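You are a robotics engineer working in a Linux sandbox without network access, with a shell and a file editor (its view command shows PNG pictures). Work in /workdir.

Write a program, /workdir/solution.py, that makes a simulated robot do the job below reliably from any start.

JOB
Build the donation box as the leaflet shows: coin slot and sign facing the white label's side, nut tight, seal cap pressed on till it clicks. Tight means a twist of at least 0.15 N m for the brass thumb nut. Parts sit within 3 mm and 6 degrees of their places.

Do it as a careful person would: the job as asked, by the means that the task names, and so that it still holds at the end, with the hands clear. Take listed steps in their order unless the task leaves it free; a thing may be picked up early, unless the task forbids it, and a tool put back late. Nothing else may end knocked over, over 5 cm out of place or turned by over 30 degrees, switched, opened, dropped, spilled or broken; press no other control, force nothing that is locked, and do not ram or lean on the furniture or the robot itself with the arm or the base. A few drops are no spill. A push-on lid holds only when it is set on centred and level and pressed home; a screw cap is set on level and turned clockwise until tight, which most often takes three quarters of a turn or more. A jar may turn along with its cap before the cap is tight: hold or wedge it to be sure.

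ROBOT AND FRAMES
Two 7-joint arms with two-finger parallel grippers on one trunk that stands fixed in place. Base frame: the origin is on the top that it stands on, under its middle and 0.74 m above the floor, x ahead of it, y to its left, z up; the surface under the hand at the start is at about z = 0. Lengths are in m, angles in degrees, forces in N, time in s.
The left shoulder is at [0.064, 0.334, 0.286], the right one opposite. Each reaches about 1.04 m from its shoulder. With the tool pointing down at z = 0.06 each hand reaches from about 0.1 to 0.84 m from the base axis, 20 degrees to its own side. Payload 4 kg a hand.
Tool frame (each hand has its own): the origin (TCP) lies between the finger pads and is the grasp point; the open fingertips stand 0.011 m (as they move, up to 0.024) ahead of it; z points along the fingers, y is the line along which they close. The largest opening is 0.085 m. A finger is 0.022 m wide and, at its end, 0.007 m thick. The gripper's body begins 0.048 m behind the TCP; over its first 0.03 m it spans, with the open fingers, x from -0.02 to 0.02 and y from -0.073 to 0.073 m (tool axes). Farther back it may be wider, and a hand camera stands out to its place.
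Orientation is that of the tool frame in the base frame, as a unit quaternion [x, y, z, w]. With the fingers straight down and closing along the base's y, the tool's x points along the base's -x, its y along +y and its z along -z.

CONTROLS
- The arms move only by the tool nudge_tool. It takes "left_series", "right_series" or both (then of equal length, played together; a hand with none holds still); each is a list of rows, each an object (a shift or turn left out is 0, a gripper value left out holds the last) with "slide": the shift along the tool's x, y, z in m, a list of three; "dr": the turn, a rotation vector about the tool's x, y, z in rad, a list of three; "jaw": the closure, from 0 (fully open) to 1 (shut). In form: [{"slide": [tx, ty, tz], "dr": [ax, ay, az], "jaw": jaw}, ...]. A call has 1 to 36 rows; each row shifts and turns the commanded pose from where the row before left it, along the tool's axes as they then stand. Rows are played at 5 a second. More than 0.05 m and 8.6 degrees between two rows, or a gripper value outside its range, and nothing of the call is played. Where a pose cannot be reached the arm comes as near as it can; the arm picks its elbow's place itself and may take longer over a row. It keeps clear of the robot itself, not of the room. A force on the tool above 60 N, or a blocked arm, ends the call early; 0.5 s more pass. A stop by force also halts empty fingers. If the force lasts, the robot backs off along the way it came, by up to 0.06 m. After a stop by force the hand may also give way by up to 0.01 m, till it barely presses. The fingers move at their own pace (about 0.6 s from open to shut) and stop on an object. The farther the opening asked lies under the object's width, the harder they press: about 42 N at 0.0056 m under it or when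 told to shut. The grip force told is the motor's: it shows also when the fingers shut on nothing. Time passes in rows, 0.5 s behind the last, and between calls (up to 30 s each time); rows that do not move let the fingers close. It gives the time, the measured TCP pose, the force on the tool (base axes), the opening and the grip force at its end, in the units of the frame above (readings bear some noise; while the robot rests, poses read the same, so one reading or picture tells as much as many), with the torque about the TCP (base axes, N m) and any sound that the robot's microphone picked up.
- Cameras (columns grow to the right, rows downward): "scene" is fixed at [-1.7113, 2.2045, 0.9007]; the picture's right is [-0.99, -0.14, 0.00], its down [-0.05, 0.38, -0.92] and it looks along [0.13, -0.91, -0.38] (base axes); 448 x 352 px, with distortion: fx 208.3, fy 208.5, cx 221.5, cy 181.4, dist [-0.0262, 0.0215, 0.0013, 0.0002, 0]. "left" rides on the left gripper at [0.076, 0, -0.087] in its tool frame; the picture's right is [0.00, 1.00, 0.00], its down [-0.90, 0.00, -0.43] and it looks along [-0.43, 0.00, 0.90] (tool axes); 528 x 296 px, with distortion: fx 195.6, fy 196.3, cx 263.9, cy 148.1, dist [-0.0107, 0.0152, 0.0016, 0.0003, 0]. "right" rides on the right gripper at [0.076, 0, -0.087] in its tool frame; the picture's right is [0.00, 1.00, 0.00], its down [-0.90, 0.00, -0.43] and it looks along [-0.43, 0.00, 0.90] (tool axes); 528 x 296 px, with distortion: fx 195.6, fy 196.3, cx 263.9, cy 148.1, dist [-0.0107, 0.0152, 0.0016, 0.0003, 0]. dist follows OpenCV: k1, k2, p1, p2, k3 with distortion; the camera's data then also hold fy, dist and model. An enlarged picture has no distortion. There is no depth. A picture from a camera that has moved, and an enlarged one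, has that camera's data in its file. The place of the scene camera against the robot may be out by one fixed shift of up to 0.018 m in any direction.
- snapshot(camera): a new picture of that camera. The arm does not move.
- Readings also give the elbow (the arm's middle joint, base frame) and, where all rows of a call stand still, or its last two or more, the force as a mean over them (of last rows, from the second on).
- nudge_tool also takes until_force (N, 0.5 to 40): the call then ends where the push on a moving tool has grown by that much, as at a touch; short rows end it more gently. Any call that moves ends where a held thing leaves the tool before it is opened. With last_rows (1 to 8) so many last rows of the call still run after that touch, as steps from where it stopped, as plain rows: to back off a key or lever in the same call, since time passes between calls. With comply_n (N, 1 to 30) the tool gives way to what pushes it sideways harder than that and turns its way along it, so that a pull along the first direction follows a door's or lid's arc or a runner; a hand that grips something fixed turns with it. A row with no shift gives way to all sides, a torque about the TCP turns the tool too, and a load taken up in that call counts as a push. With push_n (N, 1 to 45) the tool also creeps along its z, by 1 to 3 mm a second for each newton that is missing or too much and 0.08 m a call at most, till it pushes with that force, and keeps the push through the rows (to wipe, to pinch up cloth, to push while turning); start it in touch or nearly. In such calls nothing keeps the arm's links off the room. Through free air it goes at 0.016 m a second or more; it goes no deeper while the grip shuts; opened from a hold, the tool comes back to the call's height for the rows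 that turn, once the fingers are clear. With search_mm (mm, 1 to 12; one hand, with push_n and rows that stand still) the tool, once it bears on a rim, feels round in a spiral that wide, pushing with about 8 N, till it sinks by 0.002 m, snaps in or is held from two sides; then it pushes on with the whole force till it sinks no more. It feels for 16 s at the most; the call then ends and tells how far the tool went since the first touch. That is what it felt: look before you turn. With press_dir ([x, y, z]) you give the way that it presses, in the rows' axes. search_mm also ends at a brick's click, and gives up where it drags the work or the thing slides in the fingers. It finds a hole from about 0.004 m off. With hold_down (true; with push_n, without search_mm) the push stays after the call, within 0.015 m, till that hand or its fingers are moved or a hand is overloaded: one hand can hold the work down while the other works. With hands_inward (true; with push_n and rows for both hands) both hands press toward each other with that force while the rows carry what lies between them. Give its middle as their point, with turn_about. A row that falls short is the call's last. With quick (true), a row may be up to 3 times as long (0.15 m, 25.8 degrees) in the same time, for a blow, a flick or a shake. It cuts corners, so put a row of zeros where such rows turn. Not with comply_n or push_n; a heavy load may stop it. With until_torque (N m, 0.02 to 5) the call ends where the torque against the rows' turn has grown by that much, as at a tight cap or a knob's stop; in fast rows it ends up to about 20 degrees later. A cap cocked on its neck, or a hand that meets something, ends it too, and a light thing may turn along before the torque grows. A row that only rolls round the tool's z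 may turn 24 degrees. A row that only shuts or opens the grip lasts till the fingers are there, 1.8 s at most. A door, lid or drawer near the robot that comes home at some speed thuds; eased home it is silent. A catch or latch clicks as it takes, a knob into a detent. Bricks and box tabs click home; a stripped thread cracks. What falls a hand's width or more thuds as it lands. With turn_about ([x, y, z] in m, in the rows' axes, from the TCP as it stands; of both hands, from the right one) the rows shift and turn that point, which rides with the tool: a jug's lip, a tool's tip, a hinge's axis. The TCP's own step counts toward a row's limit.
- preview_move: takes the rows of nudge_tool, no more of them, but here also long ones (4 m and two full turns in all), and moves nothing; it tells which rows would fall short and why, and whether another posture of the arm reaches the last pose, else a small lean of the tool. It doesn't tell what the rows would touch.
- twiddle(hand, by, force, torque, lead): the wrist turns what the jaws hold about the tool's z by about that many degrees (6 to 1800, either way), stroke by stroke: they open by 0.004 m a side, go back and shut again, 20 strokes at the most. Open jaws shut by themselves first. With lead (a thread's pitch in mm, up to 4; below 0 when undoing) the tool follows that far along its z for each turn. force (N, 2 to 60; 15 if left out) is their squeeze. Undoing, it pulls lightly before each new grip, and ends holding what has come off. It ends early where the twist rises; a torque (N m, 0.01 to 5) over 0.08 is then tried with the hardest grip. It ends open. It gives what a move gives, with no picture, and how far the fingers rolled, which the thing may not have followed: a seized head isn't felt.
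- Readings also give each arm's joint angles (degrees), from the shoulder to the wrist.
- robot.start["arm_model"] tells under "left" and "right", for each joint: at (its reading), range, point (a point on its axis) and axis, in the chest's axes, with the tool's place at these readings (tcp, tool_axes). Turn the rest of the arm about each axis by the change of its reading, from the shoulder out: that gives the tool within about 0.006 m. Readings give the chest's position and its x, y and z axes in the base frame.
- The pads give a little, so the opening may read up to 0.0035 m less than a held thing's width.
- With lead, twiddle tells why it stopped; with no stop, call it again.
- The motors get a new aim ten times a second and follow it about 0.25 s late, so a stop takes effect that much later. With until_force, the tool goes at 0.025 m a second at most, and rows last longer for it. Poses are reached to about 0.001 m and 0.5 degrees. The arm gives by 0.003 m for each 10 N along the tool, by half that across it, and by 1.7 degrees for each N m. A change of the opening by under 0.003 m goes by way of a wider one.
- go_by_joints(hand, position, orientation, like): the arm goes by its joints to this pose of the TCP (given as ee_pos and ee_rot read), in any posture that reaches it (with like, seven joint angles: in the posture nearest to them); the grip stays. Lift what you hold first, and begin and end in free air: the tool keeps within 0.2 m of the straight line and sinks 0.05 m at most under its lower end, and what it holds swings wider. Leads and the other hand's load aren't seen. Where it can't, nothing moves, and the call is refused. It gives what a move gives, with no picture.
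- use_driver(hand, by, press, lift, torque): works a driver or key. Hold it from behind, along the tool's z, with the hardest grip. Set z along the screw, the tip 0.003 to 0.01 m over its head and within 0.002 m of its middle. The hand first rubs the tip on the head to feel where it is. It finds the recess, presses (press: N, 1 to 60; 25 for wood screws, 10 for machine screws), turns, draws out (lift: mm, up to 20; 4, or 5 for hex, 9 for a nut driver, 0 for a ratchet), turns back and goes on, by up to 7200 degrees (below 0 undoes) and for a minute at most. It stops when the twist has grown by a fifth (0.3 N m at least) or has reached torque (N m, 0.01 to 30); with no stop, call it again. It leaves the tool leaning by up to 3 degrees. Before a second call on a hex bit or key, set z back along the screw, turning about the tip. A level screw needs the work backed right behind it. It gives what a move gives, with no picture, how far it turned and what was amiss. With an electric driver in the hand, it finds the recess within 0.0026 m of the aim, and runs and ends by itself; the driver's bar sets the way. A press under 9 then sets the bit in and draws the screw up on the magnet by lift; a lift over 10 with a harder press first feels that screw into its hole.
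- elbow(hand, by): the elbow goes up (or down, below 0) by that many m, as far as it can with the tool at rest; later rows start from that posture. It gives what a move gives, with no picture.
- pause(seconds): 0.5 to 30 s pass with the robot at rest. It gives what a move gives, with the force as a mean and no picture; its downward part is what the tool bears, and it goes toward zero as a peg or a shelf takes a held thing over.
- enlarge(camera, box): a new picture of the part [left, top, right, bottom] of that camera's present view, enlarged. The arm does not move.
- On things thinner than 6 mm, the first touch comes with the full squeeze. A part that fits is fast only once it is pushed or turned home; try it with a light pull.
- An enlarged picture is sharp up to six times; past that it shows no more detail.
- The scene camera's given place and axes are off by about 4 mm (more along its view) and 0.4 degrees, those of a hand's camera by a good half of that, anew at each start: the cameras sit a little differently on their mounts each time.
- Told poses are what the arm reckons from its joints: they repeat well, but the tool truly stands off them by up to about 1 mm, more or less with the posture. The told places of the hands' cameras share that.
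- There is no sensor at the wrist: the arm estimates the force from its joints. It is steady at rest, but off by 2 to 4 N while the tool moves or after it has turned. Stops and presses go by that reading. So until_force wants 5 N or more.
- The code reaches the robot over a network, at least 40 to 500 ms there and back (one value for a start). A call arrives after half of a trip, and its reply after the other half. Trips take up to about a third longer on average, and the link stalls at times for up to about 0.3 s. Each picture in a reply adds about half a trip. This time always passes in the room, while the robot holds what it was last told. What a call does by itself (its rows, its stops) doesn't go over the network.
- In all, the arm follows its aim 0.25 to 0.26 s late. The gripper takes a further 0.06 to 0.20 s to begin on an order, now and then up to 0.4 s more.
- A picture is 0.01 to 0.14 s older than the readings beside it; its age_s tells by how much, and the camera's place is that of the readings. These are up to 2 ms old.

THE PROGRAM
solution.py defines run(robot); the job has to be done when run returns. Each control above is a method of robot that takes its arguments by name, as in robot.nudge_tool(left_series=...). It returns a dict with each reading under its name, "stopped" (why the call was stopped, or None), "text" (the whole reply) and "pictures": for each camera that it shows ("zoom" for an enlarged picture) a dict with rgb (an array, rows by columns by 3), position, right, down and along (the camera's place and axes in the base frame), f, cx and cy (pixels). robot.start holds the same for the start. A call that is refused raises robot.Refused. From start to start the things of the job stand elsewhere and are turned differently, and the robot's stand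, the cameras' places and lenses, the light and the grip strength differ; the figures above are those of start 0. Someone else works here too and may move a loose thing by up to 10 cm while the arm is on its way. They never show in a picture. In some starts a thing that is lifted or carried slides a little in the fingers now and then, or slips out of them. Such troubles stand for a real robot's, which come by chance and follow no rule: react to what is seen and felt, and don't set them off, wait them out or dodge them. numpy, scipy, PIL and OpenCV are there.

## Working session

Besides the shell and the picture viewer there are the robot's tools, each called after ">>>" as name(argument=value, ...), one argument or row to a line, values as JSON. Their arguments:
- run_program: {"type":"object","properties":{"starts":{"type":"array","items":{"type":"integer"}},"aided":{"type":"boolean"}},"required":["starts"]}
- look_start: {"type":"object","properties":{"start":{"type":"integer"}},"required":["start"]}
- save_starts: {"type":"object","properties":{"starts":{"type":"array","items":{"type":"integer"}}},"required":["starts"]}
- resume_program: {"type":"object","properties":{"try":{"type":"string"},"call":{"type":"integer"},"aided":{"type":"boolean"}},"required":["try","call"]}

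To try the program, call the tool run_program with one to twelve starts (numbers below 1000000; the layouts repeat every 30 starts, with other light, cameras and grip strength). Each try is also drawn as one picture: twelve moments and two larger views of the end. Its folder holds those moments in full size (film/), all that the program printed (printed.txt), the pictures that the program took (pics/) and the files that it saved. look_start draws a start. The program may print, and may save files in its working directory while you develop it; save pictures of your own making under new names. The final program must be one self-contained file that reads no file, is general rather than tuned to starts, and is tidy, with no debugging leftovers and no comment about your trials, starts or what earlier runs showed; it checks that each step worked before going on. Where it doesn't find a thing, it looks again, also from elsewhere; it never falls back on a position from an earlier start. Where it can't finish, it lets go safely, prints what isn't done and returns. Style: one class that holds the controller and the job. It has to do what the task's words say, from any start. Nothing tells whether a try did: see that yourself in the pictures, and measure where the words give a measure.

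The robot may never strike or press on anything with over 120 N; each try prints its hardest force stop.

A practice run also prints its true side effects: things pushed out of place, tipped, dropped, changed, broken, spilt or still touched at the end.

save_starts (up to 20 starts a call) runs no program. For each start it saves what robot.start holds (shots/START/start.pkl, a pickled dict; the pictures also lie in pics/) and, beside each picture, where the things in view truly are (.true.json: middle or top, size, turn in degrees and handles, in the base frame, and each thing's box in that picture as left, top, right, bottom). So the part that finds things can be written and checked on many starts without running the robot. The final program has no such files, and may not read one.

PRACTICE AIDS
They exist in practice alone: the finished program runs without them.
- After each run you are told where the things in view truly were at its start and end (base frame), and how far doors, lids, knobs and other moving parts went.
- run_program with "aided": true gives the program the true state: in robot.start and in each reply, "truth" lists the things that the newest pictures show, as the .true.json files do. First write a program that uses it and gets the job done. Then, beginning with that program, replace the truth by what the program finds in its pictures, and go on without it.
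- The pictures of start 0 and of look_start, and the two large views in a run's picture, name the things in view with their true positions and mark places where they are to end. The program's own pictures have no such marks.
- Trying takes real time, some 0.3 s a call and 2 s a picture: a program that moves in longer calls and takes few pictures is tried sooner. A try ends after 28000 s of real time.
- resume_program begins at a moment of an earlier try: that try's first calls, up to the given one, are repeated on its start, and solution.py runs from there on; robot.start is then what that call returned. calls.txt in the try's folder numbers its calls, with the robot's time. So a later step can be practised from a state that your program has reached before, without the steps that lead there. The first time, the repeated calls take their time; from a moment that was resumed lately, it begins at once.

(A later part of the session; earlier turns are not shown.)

```bash
cd /workdir; cat src/a_geometry* src/b_models* src/c_motion*
```

```text
"""Builds the donation box: case, lid, thumb nut, seal cap and sign go on to the base in turn.

Lengths are in mm and angles in degrees. A pose is a 4 x 4 matrix, and a box is the matrix that
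maps the cube from -1 to 1 on to it. Parts are found by fitting their edges to the pictures.
"""
from copy import copy
from itertools import product
from types import SimpleNamespace

import cv2
import numpy as np
from numpy.linalg import inv, norm
from scipy.spatial.transform import Rotation


def frame(origin=(0, 0, 0), turn=(0, 0, 0)):
    pose = np.eye(4)
    pose[:3, :3] = cv2.Rodrigues(np.radians(np.array(turn, float)))[0]
    pose[:3, 3] = origin
    return pose


def shift(x=0, y=0, z=0):
    return frame((x, y, z))


def spin(x=0, y=0, z=0):
    return frame(turn=(x, y, z))


def down(yaw, lean=0):
    """Fingers down with the camera toward yaw; a lean tips the hand's body toward the camera."""
    return spin(z=yaw) @ spin(x=180) @ spin(y=-lean)


def apply(pose, points):
    return np.asarray(points) @ pose[..., :3, :3].swapaxes(-1, -2) + pose[..., None, :3, 3]


def turn_of(pose):
    return Rotation.from_matrix(pose[..., :3, :3]).as_rotvec(degrees=True)


def unit(vectors):
    return np.asarray(vectors) / np.maximum(norm(vectors, axis=-1, keepdims=True), 1e-9)


def angle(first, second):
    return np.degrees(np.arccos(np.clip((unit(first) * unit(second)).sum(-1), -1, 1)))


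def upright(pose):
    """A pose's orientation, tipped the shortest way until its z points up."""
    tip = unit(np.cross(pose[:3, 2], (0, 0, 1))) * angle(pose[:3, 2], (0, 0, 1))
    return frame(turn=tip) @ frame(turn=turn_of(pose))


def lattice(*axes):
    return np.array(list(product(*axes)), float)


def boxes(*limits):
    spans = np.reshape([limit[:6] for limit in limits], (-1, 3, 2))
    return np.array([frame(span.mean(1)) @ np.diag([*np.maximum(np.diff(span)[:, 0] / 2, 0.1), 1])
                     for span in spans]).reshape(-1, 4, 4)


def clearance(first, second, enough=60.0):
    """A lower bound for the gap between two sets of boxes; below 0 where they overlap."""
    first, second = first.reshape(-1, 4, 4), second.reshape(-1, 4, 4)
    reach = [np.abs(box[:, :3, :3]).sum(2) for box in (first, second)]
    apart = np.abs(first[:, None, :3, 3] - second[:, :3, 3]) - reach[0][:, None] - reach[1]
    i, j = np.nonzero(apart.max(2) < enough)
    sides = np.concatenate([first[i, :3, :3], second[j, :3, :3]], 2).swapaxes(1, 2)
    crossed = np.cross(sides[:, :3, None], sides[:, None, 3:]).reshape(-1, 9, 3)
    axes = unit(np.concatenate([sides, crossed + 1e-6], 1))
    gaps = (np.abs(axes @ (first[i, :3, 3:] - second[j, :3, 3:]))[..., 0]
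            - np.abs(axes @ sides.swapaxes(1, 2)).sum(2))
    return float(np.min(gaps.max(1, initial=-1e3), initial=enough))


def crosses(points, rays, low, high):
    """Whether the stretches from points to points + rays pass through an upright box."""
    enter, leave = 1e-5, 1
    for axis in range(3):
        ray = rays[..., axis] + 1e-9
        a, b = (low[axis] - points[..., axis]) / ray, (high[axis] - points[..., axis]) / ray
        enter, leave = np.maximum(enter, np.minimum(a, b)), np.minimum(leave, np.maximum(a, b))
    return enter <= leave


def blocked(eye, points, things):
    hidden = np.zeros(len(points), bool)
    for inward in inv(things):
        hidden |= crosses(apply(inward, points), (eye - points) @ inward[:3, :3].T, [-1] * 3, [1] * 3)
    return hidden


def shape(blocks=(), drums=(), rings=(), lines=(), step=3.0, solids=None, clear=False, **more):
    """A model from blocks (x0, x1, y0, y1, z0, z1, colour), drums (radius, z0, z1, colour), rings
    (radius, z) and lines: points along its edges, spots of known colour and boxes round it."""
    lines, rings, spots, edges = list(lines), list(rings), [], []
    for *limits, colour in blocks:
        span = np.reshape(limits, (3, 2))
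        corners = sorted(set(product(*span)))
        lines += [(a, b) for a in corners for b in corners if a < b and np.equal(a, b).sum() == 2]
        inner = [np.linspace(a, b, 2 * int((b - a) / (4 * step) + 0.6) + 1)[1::2] for a, b in span]
        for axis, side in product(range(3 if colour else 0), (0, 1)):
            out = np.eye(3)[axis] * (2 * side - 1)
            face = lattice(*inner[:axis], [span[axis, side]], *inner[axis + 1:])
            spots += [(*spot + 0.1 * out, *out, COLOURS.index(colour)) for spot in face]
    for radius, low, high, colour in drums:
        rings += [(radius, low), (radius, high)]
        for turn in np.arange(10 if colour else 0) * np.pi / 5:
            x, y, index = radius * np.cos(turn), radius * np.sin(turn), COLOURS.index(colour)
            spots += [(0.75 * x, 0.75 * y, low, 0, 0, -1, index), (0.75 * x, 0.75 * y, high, 0, 0, 1, index),
                      (x, y, (low + high) / 2, x / radius, y / radius, 0, index)]
    for a, b in np.array(lines, float).reshape(-1, 2, 3):
        count = int(round(norm(b - a) / step))
        edges += [(a + (b - a) * (i + 0.5) / count, unit(b - a)) for i in range(count)]
    for radius, z in rings:
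        for turn in np.linspace(0, 2 * np.pi, max(12, int(6 * radius / step)), endpoint=False):
            c, s = np.cos(turn), np.sin(turn)
            edges.append(((radius * c, radius * s, z), (-s, c, 0)))
    points, tangents = np.array(edges).swapaxes(0, 1)
    spots, span = np.reshape(spots, (-1, 7)), np.array([points.min(0), points.max(0)])
    return SimpleNamespace(
        points=points, tangents=tangents, step=step, drums=drums, clear=clear,
        blocks=[] if clear else [np.reshape(block[:6], (3, 2)).T for block in blocks],
        solids=boxes(*(solids or [*blocks, *[(-r, r, -r, r, a, b) for r, a, b, _ in drums]])),
        spots=spots[:, :3], normals=spots[:, 3:6], colours=spots[:, 6].astype(int),
        corners=lattice(*span.T), middle=span.mean(0), size=np.ptp(span, axis=0).max(),
        **{**dict(colour=None, mark=None, rock=4, round=False, twins=np.eye(4)[None]), **more})


def deviation(model, first, second):
    """The distance and the angle between poses of a part, whichever of its twins is meant."""
    distance = norm(apply(first, [model.middle]) - apply(second, [model.middle]), axis=(-2, -1))
    if model.round:
        return distance, angle(first[..., :3, 2], second[:3, 2])
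    trace = (first[..., None, :3, :3] * (second @ model.twins)[:, :3, :3]).sum((-2, -1)).max(-1)
    return distance, np.degrees(np.arccos(np.clip((trace - 1) / 2, -1, 1)))


def exposed(model, points, eyes):
    """Which of a model's points it does not hide itself, from each of the eyes."""
    rays = eyes[:, None] - points
    hidden = np.zeros(rays.shape[:2], bool)
    for low, high in model.blocks:
        trim = np.minimum(0.3, (high - low) / 2)
        hidden |= crosses(points, rays, low + trim, high - trim)
    level = (rays[..., :2] ** 2).sum(-1) + 1e-9
    nearest = -(points[..., :2] * rays[..., :2]).sum(-1) / level
    for radius, low, high, _ in model.drums:
        half = nearest ** 2 - ((points[..., :2] ** 2).sum(-1) - (radius - 0.3) ** 2) / level
        half = np.sqrt(np.maximum(half, 0))
        a, b = ((z - points[..., 2]) / (rays[..., 2] + 1e-9) for z in (low + 0.3, high - 0.3))
        hidden |= (np.maximum(np.maximum(nearest - half, np.minimum(a, b)), 0)
                   < np.minimum(nearest + half, np.maximum(a, b)))
    return ~hidden


def outline(model, eyes):
    """Edge points, their tangents and which of them show, for eyes in the model's frame."""
    points, tangents = [np.tile(model.points, (len(eyes), 1, 1))], [model.tangents]
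    bearing, distance = np.arctan2(eyes[:, 1], eyes[:, 0]), norm(eyes[:, :2], axis=1)
    for (radius, low, high, _), side in product(model.drums, (-1, 1)):
        turn = bearing + side * np.arccos(radius / np.maximum(distance, radius))
        heights = np.arange(low + model.step / 2, high, model.step)
        points.append(np.stack(np.broadcast_arrays(
            radius * np.cos(turn)[:, None], radius * np.sin(turn)[:, None], heights), -1))
        tangents.append(np.tile([0, 0, 1.0], (len(heights), 1)))
    points = np.concatenate(points, 1)
    return points, np.vstack(tangents), exposed(model, points, eyes)


def insight(model, pose, eyes, screens):
    """For each eye, the information that the edges seen from there hold about a part's pose."""
    points, tangents, shown = outline(model, apply(inv(pose), eyes))
    points, middle = apply(pose, points), apply(pose, [model.middle])
    rays = eyes[:, None] - points
    shown &= [~blocked(eye, near, screens) for eye, near in zip(eyes, points + 4 * unit(rays))]
    normals = unit(np.cross(rays, tangents @ pose[:3, :3].T))
    slopes = np.concatenate([normals, np.cross(points - middle, normals) * 2.5 / model.size], 2)
    slopes *= shown[..., None] * np.sqrt(300 / norm(rays, axis=2, keepdims=True))
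    return slopes.swapaxes(1, 2) @ slopes / points.shape[1]


def project(view, points):
    local = apply(inv(view.pose), points)
    return local[..., :2] / np.maximum(local[..., 2:], 1) * view.focal + view.centre


def fingertip(gap):
    """How far the fingertips stand ahead of the tool's origin at this opening."""
    return np.sqrt(57.5 ** 2 - (gap / 2 - 5.7) ** 2) - 33


def gripper(gap):
    """Boxes round a hand: fingers and links, palm, then body, camera and wrist."""
    tip, inner = fingertip(gap), gap / 2
    finger = [(-11, 11, inner, inner + 8, tip - 12, tip),
              (-12, 12, inner, inner + 14, tip - 40, tip - 12),
              (-20, 20, inner, inner + 13, tip - 62, tip - 40),
              (-14, 14, inner, inner + 30, tip - 62, tip - 38)]
    side = boxes(*finger)
    return np.concatenate([side, spin(z=180) @ side, boxes(
        (-20, 20, -68, 68, -95, -50), (-40, 40, -40, 40, -160, -78), (-55, -30, -25, 25, -126, -88),
        (38, 100, -22, 22, -122, -84), (35, 80, -46, 46, -175, -140), (-44, 44, -44, 44, -355, -160))])


def posture(hand, tools):
    """How hard these tool poses are on the arm with its elbow up (infinite where it cannot take
    them), and a box round its forearm in each."""
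    shoulder, fingers = np.array([60, 330 * SIDE[hand], 286]), tools[:, :3, 2]
    wrist = tools[:, :3, 3] - 310 * fingers
    span, along = norm(wrist - shoulder, axis=1, keepdims=True), unit(wrist - shoulder)
    aside = unit(np.cross((0, 0, 1), along))
    ahead = (421 ** 2 - 314 ** 2 + span ** 2) / (2 * span)
    elbow = shoulder + ahead * along + np.sqrt(np.maximum(421 ** 2 - ahead ** 2, 1)) * np.cross(along, aside)
    forearm = unit(wrist - elbow)
    hinge = np.cross(forearm, fingers) + 0.3 * np.cross(np.cross(fingers, aside), fingers)
    used = np.array([np.abs(span[:, 0] - 480) / 240, 110 / norm((wrist - shoulder)[:, :2], axis=1),
                     angle(forearm, fingers) / 114, angle(hinge, aside) / 125,
                     angle(hinge, -tools[:, :3, 1]) / 170])
    limbs = np.tile(np.eye(4), (len(tools), 1, 1))
    limbs[:, :3] = np.stack([190 * forearm, 45 * aside, 45 * np.cross(forearm, aside), (elbow + wrist) / 2], 2)
    return np.where(used.max(0) < 1, (used ** 4 + 6 * used ** 30).sum(0), np.inf), limbs


def between(start, goal, step, long_way=False):
    """Poses from start to goal that lean the tool evenly and turn it about the vertical."""
    leans, yaws = [], []
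    for pose in (start, goal):
        leans.append(unit(np.cross((0, 0, -1), pose[:3, 2])) * angle((0, 0, -1), pose[:3, 2]))
        level = frame(turn=-leans[-1]) @ pose
        yaws.append(np.degrees(np.arctan2(level[1, 0], level[0, 0])))
    turn = (yaws[1] - yaws[0] + 180) % 360 - 180
    turn -= np.copysign(360, turn) * long_way
    way = goal[:3, 3] - start[:3, 3]
    count = int(max(norm(way) / step, (abs(turn) + norm(leans[1] - leans[0])) / 8)) + 1
    return np.array([frame(start[:3, 3] + way * t, leans[0] + (leans[1] - leans[0]) * t)
                     @ down(yaws[0] + turn * t) for t in np.arange(1, count + 1) / count])


def turns(*ways):
    """Orientations from (tip about x, range of turns about the vertical, their step)."""
    return np.array([spin(z=yaw) @ spin(x=tip) for tip, span, step in ways
                     for yaw in np.arange(0, span, step)])


def grips(tip, width, opening, leans=(0,), yaws=(0, 180), way=np.eye(4), cost=0.0, back=60):
    """Ways to hold a part with the fingertips at tip; way turns the approach from straight down."""
    return [SimpleNamespace(pose=frame(tip) @ way @ down(yaw, lean) @ shift(z=-fingertip(width)),
                            width=width, opening=opening, cost=cost, back=back)
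            for yaw in yaws for lean in leans]


SIDE = {"left": 1, "right": -1}
OTHER = {"left": "right", "right": "left"}
COLOURS = ("teal", "yellow", "red", "dark", "pale", "grey", "ink")
ROUND, BELOW = turns((0, 360, 30)), spin(x=180)

# A part's origin is the middle of its underside; label, coin slot and print face its -y.
# colour picks the places to search, coarse is the step of that search, mark is the colour of what
# tells front from back, and sure is the share of its edges that must show for it to count as seen.
# seat is where it ends on its parent, and stops are heights over that at which it is lined up.
MODELS = {
    "board": shape([(-280, 280, -110, 110, 0, 7, "grey")], step=10, solids=[(-280, 280, -110, 110, -9, 6)],
                   coarse=20, rock=0.1, sure=0.4, rests=turns((0, 180, 5))),
    "stand": shape([(-34.4, 34.4, -7.7, 7.7, 0, 14, None)]),
    "leaflet": shape([(-210, 210, 0, 305, 0, 0, None), (106, 196, 21, 115, 1, 1, None),
                      (115, 186, 31, 106, 2, 2, "yellow"), (-175, -125, 165, 190, 2, 2, "teal")],
                     lines=[((x, 10, 1), (x, 276, 1)) for x in (-102, 0, 102)]
                     + [((-202, y, 1), (202, y, 1)) for y in (143, 276)], step=12,
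                     solids=[(-212, 212, -2, 308, -4, 2), (-212, 212, 95, 220, -165, -4)],
                     coarse=20, rock=0.3, sure=0.38, rests=turns((60, 360, 5))),
    "base": shape([(-55.3, 55.3, -55.3, 55.3, 1.5, 22.5, "teal"), (-36.2, 36.2, -36.2, 36.2, 22.5, 31, "teal"),
                   (-47.2, 47.2, -55.8, -55.8, 3.3, 20.7, "pale")], [(3.9, 31, 178, None)],
                  solids=[(-56, 56, -56, 56, 0, 24), (-37, 37, -37, 37, 24, 32), (-4, 4, -4, 4, 32, 178)],
                  colour="teal", mark="pale", coarse=8, sure=0.45, rests=turns((0, 360, 10)),
                  grips=grips((0, 0, 126), 7.8, 40, (0, -20, 20), range(0, 360, 30), back=80)
                  + grips((0, 0, 167), 7.8, 40, (0,), range(0, 360, 30), cost=2)),
    "case": shape([(-40.5, 40.5, -40.5, 40.5, 0, 110, None), (-37.7, 37.7, -37.7, 37.7, 0, 110, None)],
                  solids=[(-40.5, 40.5, y, y + 2.8, 0, 110) for y in (-40.5, 37.7)]
                  + [(x, x + 2.8, -40.5, 40.5, 0, 110) for x in (-40.5, 37.7)],
                  step=4, clear=True, coarse=8, sure=0.36, rests=turns((0, 90, 9), (90, 180, 9)),
                  twins=shift(z=55) @ turns((0, 360, 90), (180, 360, 90)) @ shift(z=-55),
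< truncated lines 289-291 >
...)
                  + [grip for x in (-14, 14)
                     for grip in grips((x, -39.1, 94), 2.8, 30, (-55, -45, 45, 55), cost=1)]),
    "lid": shape([(-43, 43, -43, 43, 7, 13, "yellow"), (-36.1, 36.1, -36.1, 36.1, 0, 7, "yellow"),
                  (-19.9, 19.9, -35.5, -19.6, 13, 26, "dark"), (-33.3, 33.3, 26, 38.5, 13, 25.5, "yellow"),
                  (-30.4, 30.4, 30, 34, 25.5, 25.5, None)], rings=[(4.75, 0), (4.75, 13)], step=2.5,
                 colour="yellow", mark="dark", coarse=6, sure=0.4, rests=turns((0, 360, 10), (180, 360, 10)),
                 parent="base", seat=(0, 0, 127), stops=(76,),
                 grips=grips((0, 1.5, 14.8), 74, 85) + grips((0, 1.5, 18.4), 74, 85, (-20, 20), cost=0.5)
                 + grips((0, 1.5, 21), 74, 85, (-35, 35), cost=1)
                 + [grip for lean, z in ((-35, 21), (-20, 18.4), (20, 18.4), (35, 21)) for side in (1, -1)
                    for grip in grips((0, 32 - lean / 8, z), 66.6, 82, (side * lean,), (side * 90,), cost=1.5)]
                 + grips((0, 0, 5.8), 72.2, 85, yaws=range(0, 360, 90), way=BELOW)
                 + [grip for x in (-1, 1) for grip in grips((20 * x, 0, 6.5), 13, 40, (-30, 0, 30), (90, 270),
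                                                            spin(y=90 * x), cost=1)]),
    "nut": shape(drums=[(8.2, 0, 14, "yellow"), (13.4, 14, 25.7, "yellow")], rings=[(4.2, 0), (4.2, 26)],
                 step=1.2, colour="yellow", coarse=3, sure=0.4, round=True, twins=ROUND,
                 rests=turns((0, 1, 1), (180, 1, 1), (90, 360, 15), (70, 360, 15)),
                 parent="base", seat=(0, 0, 147), stops=(55,),
                 grips=grips((0, 0, 16.5), 27, 45, yaws=(0,))
                 + grips((0, 0, 16), 27, 45, (-55, -40, -20, 20, 40, 55), (0,), cost=0.5)
                 + grips((0, 0, 10), 16.4, 36, (-45, -20, 0, 20, 45), (0,), BELOW)
                 + [grip for x in (-1, 1) for grip in
                    grips((7 * x, 0, 20), 27, 45, (-70 * x, -90 * x), (0,), cost=1)
                    + grips((4 * x, 0, 0.5), 16.4, 36, (-90 * x,), (0,), cost=1)]),
    "cap": shape(drums=[(9, 0, 14.8, "red")], rings=[(4.2, 0), (6.15, 18)], solids=[(-9, 9, -9, 9, 0, 18)],
                 step=1.0, colour="red", coarse=2, sure=0.4, round=True, twins=ROUND,
                 rests=turns((0, 1, 1), (180, 1, 1), (90, 360, 15), (25, 360, 45)),
                 parent="base", seat=(0, 0, 168), stops=(34,),
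                 grips=grips((0, 0, 4), 18, 36, yaws=(0,)) + grips((0, 0, 9.5), 18, 36, yaws=(0,), cost=1)
                 + grips((0, 0, 5.5), 18, 36, (-25, 25), (0,), cost=0.5)
                 + grips((0, 0, 8.5), 18, 36, (-55, -45, 45, 55), (0,), cost=0.8)
                 + grips((0, 0, 6.5), 18, 36, (-45, 0, 45), (0,), BELOW)
                 + [grip for x in (-1, 1) for grip in
                    grips((4 * x, 0, 11.5), 18, 36, (-70 * x, -90 * x), (0,), cost=1)
                    + grips((4 * x, 0, -3.5), 18, 36, (-90 * x,), (0,), cost=1)]),
    "sign": shape([(-45, 45, -1.5, 1.5, 26, 96, "pale"), (-30, 30, -1.5, 1.5, 0, 26, None),
                   (-45, 45, -1.7, -1.7, 91, 96, "ink"), (-38, 38, -1.7, -1.7, 73, 81, "ink")], step=2.5,
                  mark="ink", coarse=6, sure=0.4, rests=turns((0, 360, 10), (90, 360, 10), (-90, 360, 10)),
                  parent="lid", seat=(0, 32, 13), stops=(36,),
                  grips=grips((0, 0, 72), 3, 24) + grips((0, 0, 72), 3, 24, (-20, 20), cost=0.3)
                  + [grip for x in (-1, 1) for grip in
                     grips((20 * x, 0, 62), 3, 24, (-30, 0, 30), way=spin(y=90 * x), cost=1)
                     + grips((0, -1.3 * x, 12), 60, 78, yaws=(90, 270), way=spin(x=-90 * x), cost=1)]),
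    "fingers": shape(lines=[(np.multiply(a, (1, side, 1)), np.multiply(b, (1, side, 1)))
                            for side in (1, -1) for a, b in (
        ((11, 44.27, -24), (11, 44.27, 8)), ((11, 49.37, -24), (11, 49.37, 8)),
        ((11, 44.3, -26.35), (11, 49.8, -26.35)), ((-8, 42.77, 11.15), (8, 42.77, 11.15)),
        ((-11, 42.77, -20), (-11, 42.77, 7)))], step=1, sure=0.25),
}
ORDER = ("case", "lid", "nut", "cap", "sign")
STAND_ON_BOARD = shift(200, 50, 7)
BOARD_TOP, NUT_TIGHT, NUT_PITCH = 7, 139.5, 1.25

TABLE = boxes((-400, 1200, -1000, 1000, -50, -1))
# Other things may stand beyond the space round the board, so the arms stay high out there.
FENCE = turns((0, 360, 180))[:, None] @ boxes((600, 2000, -2000, 2000, 0, 260), (-600, 600, 390, 2000, 0, 260))
TRUNK = np.concatenate([boxes((-150, 45, -45, 45, 0, 800))] + [
    shift(62, y) @ spin(z=turn) @ boxes((-50, 50, -29, 29, 0, 220), (-64, 64, -37, 37, 220, 340))
    for y in (-332, 332) for turn in (0, 60, 120)])
CAMERA = frame((76, 0, -86.8)) @ spin(y=-25.5) @ spin(z=90)
LENS = SimpleNamespace(focal=196, centre=np.array([264, 148]))
PARKED = {hand: shift(310, 500 * side, 420) @ down(90 * side) for hand, side in SIDE.items()}
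PARKED_JOINTS = [-34, 0, 0, 87, 0, 93, -56]
# Poses (x, y, z, yaw, lean) from which the left hand looks the table over; mirrored for the right.
FIRST_ROUND = ((360, 380, 420, 90, 0), (240, 160, 380, 90, 0), (380, 0, 380, 90, 0),
               (580, 120, 360, 90, 0), (600, 340, 380, 90, 0), (440, 440, 420, 150, 0))
SECOND_ROUND = ((380, 520, 420, 20, 0), (330, 200, 400, 0, 0), (440, 20, 400, 30, -15),
                (560, 200, 400, 0, -25), (520, 460, 420, 60, -25))


class DonationBox:
    """Controls both arms and builds the box. A step that goes wrong raises RuntimeError."""

    def __init__(self, robot):
        self.robot, self.reading, self.heard = robot, robot.start, ""
        self.random = np.random.default_rng(0)
        self.aim = {hand: self.tool(hand) for hand in SIDE}
        self.mount = {hand: np.eye(4) for hand in SIDE}
        self.white = {hand: np.ones(3) for hand in SIDE}
        self.loose = {}  # poses of the things that stand about, the base among them
        self.astray = {}  # where parts that fell or were moved have last been
        self.built = {}  # poses of the fitted parts in the base's frame
        self.held = None  # hand, name, grip and pose in the tool's frame of the part being carried
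        self.picks = []  # grips used so far, so that another gets its turn after a failure
        self.room = 98  # how far from the rod the nut and the cap have to lie
        self.set_up = self.tight = self.clicked = False

    # What is where

    def tool(self, hand):
        pose = frame(np.multiply(self.reading[f"{hand}_ee_pos"], 1000))
        pose[:3, :3] = Rotation.from_quat(self.reading[f"{hand}_ee_rot"]).as_matrix()
        return pose

    def gap(self, hand):
        return float(np.clip(self.reading[f"{hand}_finger_gap"] * 1000, 0, 85))

    def free_hands(self):
        return [hand for hand in SIDE if not (self.held and self.held.hand == hand)]

    def group(self, name, pose):
        """The poses of a thing and, if it is the base, of what is built on it."""
        return {name: pose, **{part: pose @ self.built[part] for part in self.built if name == "base"}}

    def assembly(self):
        return self.group("base", self.loose["base"]) if "base" in self.loose else {}

    def placed(self):
        carried = {self.held.name: self.tool(self.held.hand) @ self.held.pose} if self.held else {}
        return {**self.loose, **self.assembly(), **carried}

    def solids(self, *without, poses=None):
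        """Boxes round the trunk and all known things but those named."""
        poses = {**self.placed(), **(poses or {})}
        return np.concatenate([TRUNK[:0] if "trunk" in without else TRUNK] + [
            pose @ MODELS[name].solids for name, pose in poses.items() if name not in without])

    def ground(self):
        """Boxes round the table and the board, and round the space that is not known to be free."""
        if "board" not in self.loose:
            return TABLE
        return np.concatenate([TABLE, *(self.loose["board"] @ part for part in (MODELS["board"].solids, *FENCE))])

    def bulk(self, name):
        """Boxes round a part's group, in the part's frame."""
        return np.concatenate([pose @ MODELS[part].solids for part, pose in self.group(name, np.eye(4)).items()])

    def screens(self, name, poses=None):
        """Boxes round what can hide a part."""
        return self.solids(name, "board", poses=poses)

    def arm(self, hand):
        tool = self.tool(hand)
        return np.concatenate([tool @ gripper(self.gap(hand)), posture(hand, tool[None])[1]])

    # Moving

    def call(self, name, **arguments):
        try:
            reply = getattr(self.robot, name)(**arguments)
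        except self.robot.Refused as refusal:
            raise RuntimeError(f"{name} was refused: {refusal}") from refusal
        if "left_ee_pos" in reply:
            self.reading = reply
        self.heard += "".join(line for line in reply["text"].splitlines() if "heard" in line)
        return reply

    def rows(self, hand, poses):
        steps = inv(np.concatenate([self.aim[hand][None], poses[:-1]])) @ poses
        return [{"slide": (step[:3, 3] / 1000).tolist(), "dr": np.radians(turn_of(step)).tolist()}
                for step in steps]

    def play(self, hand, rows, **options):
        """Plays rows and tells why they were stopped, if they were. Notices a part that is gone."""
        stopped = None
        while rows and not stopped:
            stopped = self.call("nudge_tool", **{f"{hand}_series": rows[:36]}, **options)["stopped"]
            rows = rows[36:]
        self.aim[hand] = self.tool(hand)
        if self.held and not self.gripping(self.held.hand, self.held.grip):
            name = self.held.name
            self.let_fall()
            raise RuntimeError(f"the {name} has left the fingers")
        return stopped

    def gripping(self, hand, grip):
        return max(1, grip.width - 4.5) < self.gap(hand) < grip.width + 3

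    def let_fall(self):
        """Takes the carried part to be somewhere on the table under the hand, and opens that."""
        held, pose, self.held = self.held, self.placed()[self.held.name], None
        self.astray[held.name] = shift(*pose[:2, 3])
        self.jaws(held.hand, held.grip.opening)

    def follow(self, hand, poses, **options):
        """Moves through the poses, and tells whether the hand got to the last without a stop."""
        stopped = self.play(hand, self.rows(hand, poses), **options)
        miss = inv(poses[-1]) @ self.aim[hand]
        if not stopped and norm(miss[:3, 3]) < 1.5 and norm(turn_of(miss)) < 0.8:
            self.aim[hand] = poses[-1]
        return not stopped and norm(miss[:3, 3]) < 8 and norm(turn_of(miss)) < 4

    def move(self, hand, goal, step=30, **options):
        return self.follow(hand, between(self.aim[hand], goal, step), **options)

    def settle(self, hand, goal):
        """A short move in free air, corrected by the readings."""
        for _ in range(3):
            if not self.move(hand, goal, 10):
                raise RuntimeError(f"the {hand} hand was held up")
            miss = inv(goal) @ self.tool(hand)
            if norm(miss[:3, 3]) < 0.7 and norm(turn_of(miss)) < 0.5:
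                return
            self.aim[hand] = self.tool(hand)

    def jaws(self, hand, gap):
        self.call("nudge_tool", **{f"{hand}_series": [{"jaw": float(1 - gap / 85)}]})

    def route(self, hand, goal):
        """The lowest clear way up, across and down to a goal, or None."""
        load = self.held if hand not in self.free_hands() else None
        fingers = gripper(self.gap(hand))
        body = np.concatenate([fingers, load.pose @ self.bulk(load.name)]) if load else fingers
        things = np.concatenate([self.ground(), self.solids(load and load.name, "trunk"), self.arm(OTHER[hand])])

        def passable(poses, moving, margin):
            strain, limbs = posture(hand, poses)
            moving = poses[:, None] @ moving
            return (np.isfinite(strain).all() and clearance(moving, things, margin + 1) > margin
                    and clearance(limbs, things, 1) > 0 and clearance(TRUNK, limbs, 1) > 0
                    and clearance(TRUNK, moving, 1) > min(margin, 0))

        def raised(pose, moving, margin):
            options = [pose]
            for lift in (25, 25, 50, 50, 50, 50, 50, 50):
                options.append(shift(z=lift) @ options[-1])
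                if not passable(between(options[-2], options[-1], 25), moving, margin):
                    options.pop()
                    break
            return [option for option in options if passable(option[None], body, 18)]

        if not passable(goal[None], body, 0):
            return None
        start, step = self.aim[hand], 25 if load else 40
        pairs = sorted(product(raised(start, fingers, -3), raised(goal, body, 0)),
                       key=lambda pair: pair[0][2, 3] + pair[1][2, 3])
        for long_way, (first, last) in product((False, True), pairs):
            across = between(first, last, step, long_way)
            if passable(across, body, 18):
                return np.concatenate([between(start, first, step), [first], across, [last],
                                       between(last, goal, step)])
        return None

    def travel(self, hand, goal):
        """Goes to a goal if there is a clear way within reach, and tells whether there was."""
        path = self.route(hand, goal)
        if path is None:
            return False
        outline_rows = self.rows(hand, path[::-(len(path) // 36 + 1)][::-1])
        if "fall short" in self.call("preview_move", **{f"{hand}_series": outline_rows})["text"]:
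            return False
        if not self.follow(hand, path):
            raise RuntimeError(f"the {hand} hand was held up on its way")
        return True

    def go(self, hand, goal):
        if not self.travel(hand, goal):
            raise RuntimeError(f"the {hand} hand has no clear way")

    def rise(self, hand):
        body = self.aim[hand] @ gripper(85)
        lift = 370 - (body[:, 2, 3] - np.abs(body[:, 2, :3]).sum(1)).min()
        if lift > 0:
            self.move(hand, shift(z=lift) @ self.aim[hand], 40)

    def go_home(self, *hands):
        """Parks empty hands high up at their sides, open and with the elbow up."""
        for hand in hands:
            self.rise(hand)
        for hand in sorted(hands, key=lambda hand: -SIDE[hand] * self.tool(hand)[1, 3]):
            home = PARKED[hand]
            if self.gap(hand) < 84:
                self.jaws(hand, 85)
            if norm(self.tool(hand) - home) < 2 and abs(self.reading[f"{hand}_joint angles"][2]) < 15:
                continue
            try:
                self.call("go_by_joints", hand=hand, position=(home[:3, 3] / 1000).tolist(), like=PARKED_JOINTS,
                          orientation=Rotation.from_matrix(home[:3, :3]).as_quat().tolist())
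                self.aim[hand] = self.tool(hand)
            except RuntimeError:
                self.travel(hand, home)
```

```bash
cd /workdir; cat src/d_vision*
```

```text
    # Pictures

    def picture(self, hand, points=None):
        """The whole picture of a hand's camera, or an enlarged one that has these points in it."""
        if points is None:
            picture = self.call("snapshot", camera=hand)["pictures"][hand]
        else:
            lens = SimpleNamespace(pose=self.tool(hand) @ CAMERA @ self.mount[hand], **vars(LENS))
            pixels = np.clip(project(lens, points), 0, 2 * LENS.centre)
            half = LENS.centre * np.clip(((np.ptp(pixels, axis=0) / 2 + 6) / LENS.centre).max(), 0.17, 1)
            middle = np.clip((pixels.min(0) + pixels.max(0)) / 2, half, 2 * LENS.centre - half)
            box = np.round([*middle - half, *middle + half]).astype(int).tolist()
            picture = self.call("enlarge", camera=hand, box=box)["pictures"]["zoom"]
        return picture, np.concatenate([self.arm(hand)[:9], self.arm(OTHER[hand])])

    def view(self, hand, picture, screens):
        """A picture made ready for measuring; screens are the boxes round the arms in it."""
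        rgb = picture["rgb"]
        focal = np.array([picture["f"], picture.get("fy", picture["f"])])
        centre = np.array([picture["cx"], picture["cy"]]) - 0.5
        if "dist" in picture:
            lens = np.array([[focal[0], 0, centre[0]], [0, focal[1], centre[1]], [0, 0, 1]])
            maps = cv2.initUndistortRectifyMap(lens, np.array(picture["dist"]), None, lens,
                                               rgb.shape[1::-1], cv2.CV_32FC1)
            rgb = cv2.remap(rgb, *maps, cv2.INTER_LINEAR, borderMode=cv2.BORDER_REPLICATE)
        pose = frame(np.multiply(picture["position"], 1000))
        axes = np.column_stack([picture[axis] for axis in ("right", "down", "along")])
        pose[:3, :3] = Rotation.from_matrix(axes).as_matrix()
        rgb = np.float32(rgb / self.white[hand])
        mix = np.float32([[0.33, 0.7, 0.35], [0.33, -0.7, 0.35], [0.33, 0, -0.7]])
        return SimpleNamespace(pose=pose @ self.mount[hand], focal=focal, centre=centre, rgb=rgb,
                               channels=rgb @ mix, screens=screens, cache={})

    def look(self, hand, points):
        return self.view(hand, *self.picture(hand, points))

    def calibrate(self, hand):
        """Finds how the camera sits on its mount from where it sees the open fingers."""
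        tool = self.tool(hand)
        view = self.look(hand, apply(tool, 1.05 * MODELS["fingers"].corners))
        view.screens = view.screens[:0]
        fitted = self.fit("fingers", tool, [view], (2.5, 2.5, 4), 0.2, tool, slack=0.01)
        if fitted.good:
            self.mount[hand] = inv(view.pose) @ tool @ inv(fitted.pose) @ view.pose

    def balance(self, hand, pictures):
        """Takes the camera's colour cast from the brightest quarter of what it saw."""
        pixels = np.vstack([picture["rgb"][:170].reshape(-1, 3) for picture in pictures])
        least = pixels.min(1)
        bright = pixels[(least >= np.percentile(least, 75)) & (pixels.max(1) < 250)]
        if len(bright):
            self.white[hand] = np.median(bright, 0) / np.median(bright, 0).mean()

    @staticmethod
    def smoothed(view, sigma):
        """The blurred picture and the gradient that its grain has."""
        sigma = min((0.8, 1.0, 1.5, 2.5), key=lambda size: abs(size - sigma))
        if sigma not in view.cache:
            image = cv2.GaussianBlur(view.channels, (0, 0), sigma)
            grain = np.percentile(norm(np.diff(image[::3], axis=1), axis=2), 35)
            view.cache[sigma] = image, max(float(grain), 0.1 / sigma)
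        return view.cache[sigma]

    @staticmethod
    def colour_maps(view):
        """How much each pixel has of each of COLOURS, from 0 to 1."""
        if "colours" not in view.cache:
            image = cv2.GaussianBlur(view.rgb, (0, 0), 0.8)
            top = image.max(2) + 8
            green, warm = (image[..., 1] - image[..., 0]) / top, (image[..., 1] - image[..., 2]) / top
            light = top / np.percentile(top, 85)
            plain = 0.17 - np.hypot(green, warm)
            paper = cv2.morphologyEx(image[..., 1], cv2.MORPH_CLOSE, np.ones((11, 11), np.uint8)) + 8
            ink = cv2.blur(1 - (image[..., 1] + 8) / paper, (3, 3))
            view.cache["colours"] = np.clip(0.5 + np.array([
                np.minimum(green - 0.2, 0.2 - warm) / 0.15,
                np.minimum(np.minimum(warm - 0.25, green + 0.47), 0.05 - green) / 0.15,
                np.minimum(-green - 0.35, 0.11 - np.abs(warm)) / 0.1,
                (0.42 - light) / 0.2,
                np.minimum(plain, light - 0.25) / 0.1,
                np.minimum(plain, -0.02 - warm) / 0.04,
                (ink - 0.07) / 0.08]), 0, 1)
        return view.cache["colours"]

    def evidence(self, view, cell):
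        """Coarse maps of what speaks for an edge in each of eight directions, and for each colour."""
        image, grain = self.smoothed(view, 1.0 if cell < 6 else 1.5)
        across, along = np.gradient(image, axis=(1, 0))
        slopes = np.array([norm(np.float32(np.cos(a)) * along - np.float32(np.sin(a)) * across, axis=2)
                           for a in np.arange(8) * np.pi / 8])
        steepest = slopes.max(0) + 1e-6
        strength = np.maximum(steepest / grain - 1.5, 0)
        layers = []
        for edge in strength / (strength + 3) * (slopes / steepest) ** 16:
            edge = cv2.dilate(cv2.blur(edge, (3, 3)), np.ones((cell | 1, cell | 1), np.uint8))
            layers.append(edge - cv2.blur(edge, (8 * cell + 1, 8 * cell + 1)) - 0.03)
        layers += list(0.5 * self.colour_maps(view) - 0.25)
        return np.float32([cv2.blur(layer, (cell, cell)) for layer in layers])

    @staticmethod
    def unscreened(view, places, screens):
        """A map that is 0 where something known hides what lies at the height of these places."""
        height, width = view.rgb.shape[:2]
        pixels = lattice(np.arange(2, height, 4), np.arange(2, width, 4))[:, ::-1]
        rays = np.c_[(pixels - view.centre) / view.focal, np.ones(len(pixels))] @ view.pose[:3, :3].T
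        eye, level = view.pose[:3, 3], np.median(places[:, 2]) + 12
        ends = eye + rays * np.minimum((eye[2] - level) / np.maximum(-rays[:, 2:], 1e-3), 3000)
        free = np.float32(~blocked(eye, ends, np.concatenate([view.screens, screens])))
        free = cv2.resize(free.reshape(height // 4, -1), (width, height))
        free[[0, -1]] = free[:, [0, -1]] = 0
        return free

    # Finding parts

    def scan(self, model, view, places, turned, screens):
        """Scores from a view for the model at each of the places and in each of the turned poses."""
        distance = norm(np.median(places, 0) - view.pose[:3, 3])
        maps = self.evidence(view, int(np.clip(round(model.coarse * view.focal[0] / distance), 1, 24)))
        maps *= self.unscreened(view, places, screens)
        tiles = np.unique(places[:, :2] // (20 * model.coarse), axis=0, return_inverse=True)[1].ravel()
        scores = np.zeros((len(places), len(turned)), np.float32)
        for tile, first in product(range(tiles.max() + 1), range(0, len(turned), 20)):
            batch = slice(first, first + 20)
            scores[tiles == tile, batch] = self.match(model, view, maps, places[tiles == tile], turned[batch])
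        return scores

    @staticmethod
    def match(model, view, maps, places, turned):
        """The mean evidence under a model's edges and spots, for places that lie close together."""
        inward, here, (height, width) = inv(view.pose), places.mean(0), maps.shape[1:]
        if (np.abs(project(view, apply(turned, model.corners) + here) - (width / 2, height / 2))
                > (width, height)).any(-1).all():
            return 0
        every = max(1, int(1.5 * model.coarse / model.step))
        eyes = apply(inv(turned), [view.pose[:3, 3] - here])[:, 0]
        points, tangents, shown = outline(model, eyes)
        points, shown = apply(turned, points[:, ::every]), shown[:, ::every]
        ahead = points + tangents[::every] @ turned[:, :3, :3].swapaxes(1, 2)
        run = project(view, ahead + here) - project(view, points + here)
        seen = exposed(model, model.spots, eyes)
        weight = np.hstack([mask / np.maximum(mask.sum(1, keepdims=True), 1) for mask in (shown, seen)])
        layer = np.hstack([np.round(np.arctan2(run[..., 1], run[..., 0]) * 8 / np.pi) % 8,
                           np.broadcast_to(8 + model.colours, seen.shape)])
        points = np.concatenate([points, apply(turned, model.spots)], 1) @ inward[:3, :3].T
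        used = weight > 0
        x, y, z = (np.float32(a)[:, None] + np.float32(b)
                   for a, b in zip(points[used].T, apply(inward, places).T))
        z = np.maximum(z, 1)
        (fx, fy), (cx, cy) = view.focal.tolist(), view.centre.tolist()
        row = np.clip(y / z * fy + cy, 0, height - 1).astype(np.int32)
        row += np.int32(layer[used] * height)[:, None]
        found = maps.take(row * width + np.clip(x / z * fx + cx, 0, width - 1).astype(np.int32))
        found *= np.float32(weight[used])[:, None]
        return np.add.reduceat(found, np.r_[0, used.sum(1).cumsum()[:-1]]).T

    def likely_places(self, model, views, places, screens):
        """Those of the places over which the views show most of the model's colour."""
        votes = np.zeros(len(places))
        for view in views:
            colour = cv2.blur(self.colour_maps(view)[COLOURS.index(model.colour)], (2, 2))
            colour = (0.5 * colour - 0.25) * self.unscreened(view, places, screens)
            pixels = project(view, places + (0, 0, min(model.middle[2], 15))) + 0.5
            column, row = np.clip(pixels, 0, np.array(colour.shape[::-1]) - 1).astype(int).T
            votes += np.clip(colour[row, column], -0.1, 1)
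        best = np.argsort(-votes)[:1200]
        return places[best[votes[best] >= min(votes.max() / 2, votes.max())]]

    def search(self, name, views, places, orientations, count=6):
        """Ratings of the best few poses of a thing over these places, best first."""
        model, members = MODELS[name], self.group(name, np.eye(4))
        screens = self.solids("board", *members)
        levels = [places[places[:, 2] // 60 == level] for level in np.unique(places[:, 2] // 60)]
        if model.colour and len(members) == 1:
            levels = [self.likely_places(model, views, level, screens) for level in levels]
        turned = orientations @ frame(-model.middle)
        turned[:, 2, 3] -= apply(turned, model.points)[..., 2].min(1)
        places, scores = np.vstack(levels), np.vstack([
            sum(self.scan(model, view, level, turned, screens) for view in views) for level in levels])
        others = np.concatenate([TABLE, self.solids(name, "trunk", "stand", "base", *self.built)])
        found = []
        for _ in range(count):
            place, turn = np.unravel_index(scores.argmax(), scores.shape)
            alike = deviation(model, turned, turned[turn])[1] < 35
            scores[np.ix_(norm(places - places[place], axis=1) < model.size / 3, alike)] = -np.inf
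            rating = self.fit(name, frame(places[place]) @ turned[turn], views,
                              (0.7 * model.coarse, 0.7 * model.coarse, model.rock), (model.rock, model.rock, 4))
            rating.good &= clearance(rating.pose @ model.solids, others, 1) > -10
            found.append(rating)
        return sorted(found, key=lambda rating: (not rating.good, -rating.score))

    def edge_samples(self, poses, view):
        """The edge points that a view can show, their pixels and normals, and their share of all."""
        eye, samples, total = view.pose[:3, 3], [], 0
        for name, pose in poses.items():
            points, tangents, shown = outline(MODELS[name], apply(inv(pose), [eye]))
            both = np.hstack([apply(pose, points[shown]), tangents[shown[0]] @ pose[:3, :3].T])
            samples.append(both[self.in_sight(view, both[:, :3], self.screens(name, poses))])
            total += len(both)
        points, tangents = np.hsplit(np.vstack(samples), 2)
        pixels = project(view, points)
        run = project(view, points + 0.1 * tangents) - pixels
        return points, pixels, unit(run[:, ::-1] * (1, -1)), len(points) / max(total, 1)

    @staticmethod
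    def in_sight(view, points, screens):
        pixels, eye = project(view, points), view.pose[:3, 3]
        keep = (pixels > 2).all(1) & (pixels < np.array(view.rgb.shape[1::-1]) - 3).all(1)
        near = points[keep] + 4 * unit(eye - points[keep])
        keep[keep] = ~blocked(eye, near, np.concatenate([view.screens, screens]))
        return keep

    def edges_near(self, view, pixels, normals, reach, sigma):
        """Offsets along the normals and weights of the four strongest edges near each pixel."""
        image, grain = self.smoothed(view, sigma)
        step = max(0.5, sigma / 2)
        count = int(np.ceil(reach / step)) + 2
        offsets = np.arange(-count, count + 1) * step
        line = pixels[:, None] + normals[:, None] * offsets[:, None]
        aside = normals[:, None, ::-1] * (-1, 1) * max(1, sigma)
        profile = sum(cv2.remap(image, np.float32(line + k * aside), None, cv2.INTER_LINEAR,
                                borderMode=cv2.BORDER_REPLICATE) for k in range(-2, 3)) / 5
        slope = norm(profile[:, 2:] - profile[:, :-2], axis=2) / (2 * step * grain)
        before, here, after = slope[:, :-2], slope[:, 1:-1], slope[:, 2:]
        peaks = np.where((here > before) & (here >= after), np.maximum(here - 1.2, 0), 0)
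        bend = np.minimum(before - 2 * here + after, -1e-9)
        offsets = offsets[2:-2] + step * np.clip(0.5 * (before - after) / bend, -1, 1)
        best = np.argsort(-peaks, 1)[:, :4]
        peaks = np.take_along_axis(peaks, best, 1)
        return np.take_along_axis(offsets, best, 1), peaks / (peaks + 3)

    def best_fit(self, name, guesses, *arguments, **options):
        """The best of the fits from several guesses; the first that is plainly right will do."""
        found = []
        for guess in guesses:
            found.append(self.fit(name, guess, *arguments, **options))
            if found[-1].plain:
                break
        return max(found, key=lambda rating: rating.score)

    def fit(self, name, guess, views, spread, swing, axes=np.eye(4), slack=1.0):
        """Moves a thing from a guessed pose until its edges lie on those in the views, and rates
        that. The guess is good to about spread along and swing about the axes. Each view may be a
        little askew; the rating holds them set right."""
        poses = self.group(name, guess)
        pivot = np.mean([apply(pose, [MODELS[part].middle])[0] for part, pose in poses.items()], 0)
        ranges = np.array([norm(view.pose[:3, 3] - pivot) for view in views])
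        askew = slack * np.maximum(0.5, 0.004 * ranges) * [view.focal[0] for view in views] / ranges
        sigma = np.r_[np.broadcast_to(spread, 3), np.broadcast_to(swing, 3), np.repeat(askew, 2)]
        state, scale, axes = np.zeros(len(sigma)), 1.0, axes[:3, :3]
        middle, trued = pivot, [copy(view) for view in views]
        for level in range(7):
            terms, finest = [], True
            for index, view in enumerate(trued):
                points, pixels, normals, _ = self.edge_samples(poses, view)
                if len(points) < 5:
                    continue
                local = apply(inv(view.pose), points)
                gain = normals * view.focal / local[:, 2:]
                gain = np.c_[gain, -(gain * local[:, :2]).sum(1) / local[:, 2]] @ view.pose[:3, :3].T
                slope = np.zeros((len(points), len(sigma)))
                slope[:, :6] = np.c_[gain @ axes, np.radians(np.cross(points - middle, gain)) @ axes]
                slope[:, 6 + 2 * index:8 + 2 * index] = normals
                slope *= sigma
                doubt = scale * np.sqrt((slope ** 2).sum(1).mean())
                width = max(0.8, doubt / 4)
                finest &= doubt < 1.5
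                offsets, weights = self.edges_near(view, pixels, normals, max(3, 2.5 * doubt),
                                                   np.clip(width / 2.5, 0.8, 2.5))
                terms.append((slope / width, offsets / width, weights))
            if not terms:
                break
            state += self.best_step(*(np.float32(np.vstack(term)) for term in zip(*terms)), state, scale,
                                    500 if level < 2 else 50)
            change = state * sigma
            middle = pivot + axes @ change[:3]
            poses = self.group(name, frame(middle, axes @ change[3:6]) @ frame(-pivot) @ guess)
            for view, original, slip in zip(trued, views, change[6:].reshape(-1, 2)):
                view.centre = original.centre + slip
            if finest:
                break
            scale /= 2.5
        return self.rate(poses[name], poses, trued)

    def best_step(self, slope, offsets, weights, state, scale, tries):
        """The step that brings most model points on to an edge, climbed to from random starts."""
        slope, offsets, weights = (part[::len(slope) // 3000 + 1] for part in (slope, offsets, weights))
        prior, rows = len(slope) / 150, np.arange(len(slope))

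        def matches(steps, width):
            misses = (steps @ slope.T)[:, None] - offsets.T
            return weights.T * np.exp(-0.5 / width ** 2 * misses ** 2)

        def ranked(steps, width):
            gain = matches(steps, width).max(1).sum(1) - 0.5 * prior * ((steps + state) ** 2).sum(1)
            return steps[np.argsort(-gain)]

        steps = np.float32(self.random.normal(size=(tries, len(state))) * scale)
        steps[0] = steps[:tries // 2, 6:] = 0
        steps = ranked(steps, 1.5)[:2 + tries // 30]
        for width in (2, 2, 1.5, 1.5, 1, 1, 1, 1):
            match = matches(steps, width)
            aim, pull = offsets[rows, match.argmax(1)], match.max(1) / width ** 2
            curve = (pull[:, None] * slope.T) @ slope + prior * np.eye(len(state))
            steps = np.float32(np.linalg.solve(curve, ((pull * aim) @ slope - prior * state)[..., None])[..., 0])
        return ranked(steps, 1)[0]

    def rate(self, found, poses, views):
        """How well the poses of a group agree with the views: in edges, colours and marks."""
        edges, spots, shown = [], [np.zeros((0, 3))], 0.0
        for view in views:
            _, pixels, normals, share = self.edge_samples(poses, view)
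            if len(pixels) < 5:
                continue
            offsets, weights = self.edges_near(view, pixels, normals, 3, 0.8)
            edges += list((weights * np.exp(-0.5 * offsets ** 2)).max(1))
            shown += share
            for name, pose in poses.items():
                model = MODELS[name]
                eye, points = apply(inv(pose), [view.pose[:3, 3]]), apply(pose, model.spots)
                facing = (unit(eye - model.spots) * model.normals).sum(1) - 0.15
                keep = (facing > 0) & exposed(model, model.spots, eye)[0]
                keep &= self.in_sight(view, points, self.screens(name, poses))
                column, row = np.round(project(view, points[keep])).astype(int).T
                spots.append(np.c_[self.colour_maps(view)[model.colours[keep], row, column], facing[keep],
                                   np.array(COLOURS)[model.colours[keep]] == model.mark])
        match, weight, marked = np.vstack(spots).T
        edges = np.mean(edges) if edges else 0.0
        colours = (match @ weight + 0.7) / (weight.sum() + 1)
        marks = (match - 0.5) @ (weight * marked) / (weight @ marked + 1)
        margin = edges - np.mean([MODELS[name].sure for name in poses])
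        good = margin > 0 and colours > 0.55 and shown > 0.15
        return SimpleNamespace(pose=found, views=views, good=good, plain=good and margin > 0.09, marks=marks,
                               score=(edges + 0.5 * colours + 0.3 * marks) * min(1, 2 * shown),
                               edges=edges, colours=colours, shown=shown)

    def resting_places(self, name, near, reach):
        """A grid of places round a point: on the table or the board, and on top of what is there."""
        steps = np.arange(-reach, reach + 1, MODELS[name].coarse)
        ground = lattice(near[0] + steps, near[1] + steps, [0])
        ground = ground[(ground[:, 0] > -100) & (ground[:, 0] < 950)]
        places = [ground.copy()]
        for other, pose in self.placed().items():
            for solid in pose @ MODELS[other].solids if other not in (name, "leaflet") else ():
                top = solid[2, 3] + np.abs(solid[2, :3]).sum()
                over = blocked(np.array([*solid[:2, 3], 2e4]), ground, solid[None])
                if other == "board":
                    places[0][over, 2] = BOARD_TOP
                elif name in ORDER:
                    places.append(ground[over] + (0, 0, top))
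        if name in ORDER and "base" in self.loose and norm(self.loose["base"][:2, 3] - near[:2]) < reach + 40:
            places.append(apply(self.loose["base"], lattice([-3, 3], [-3, 3], range(24, 180, 4))))
        return np.vstack(places)
```

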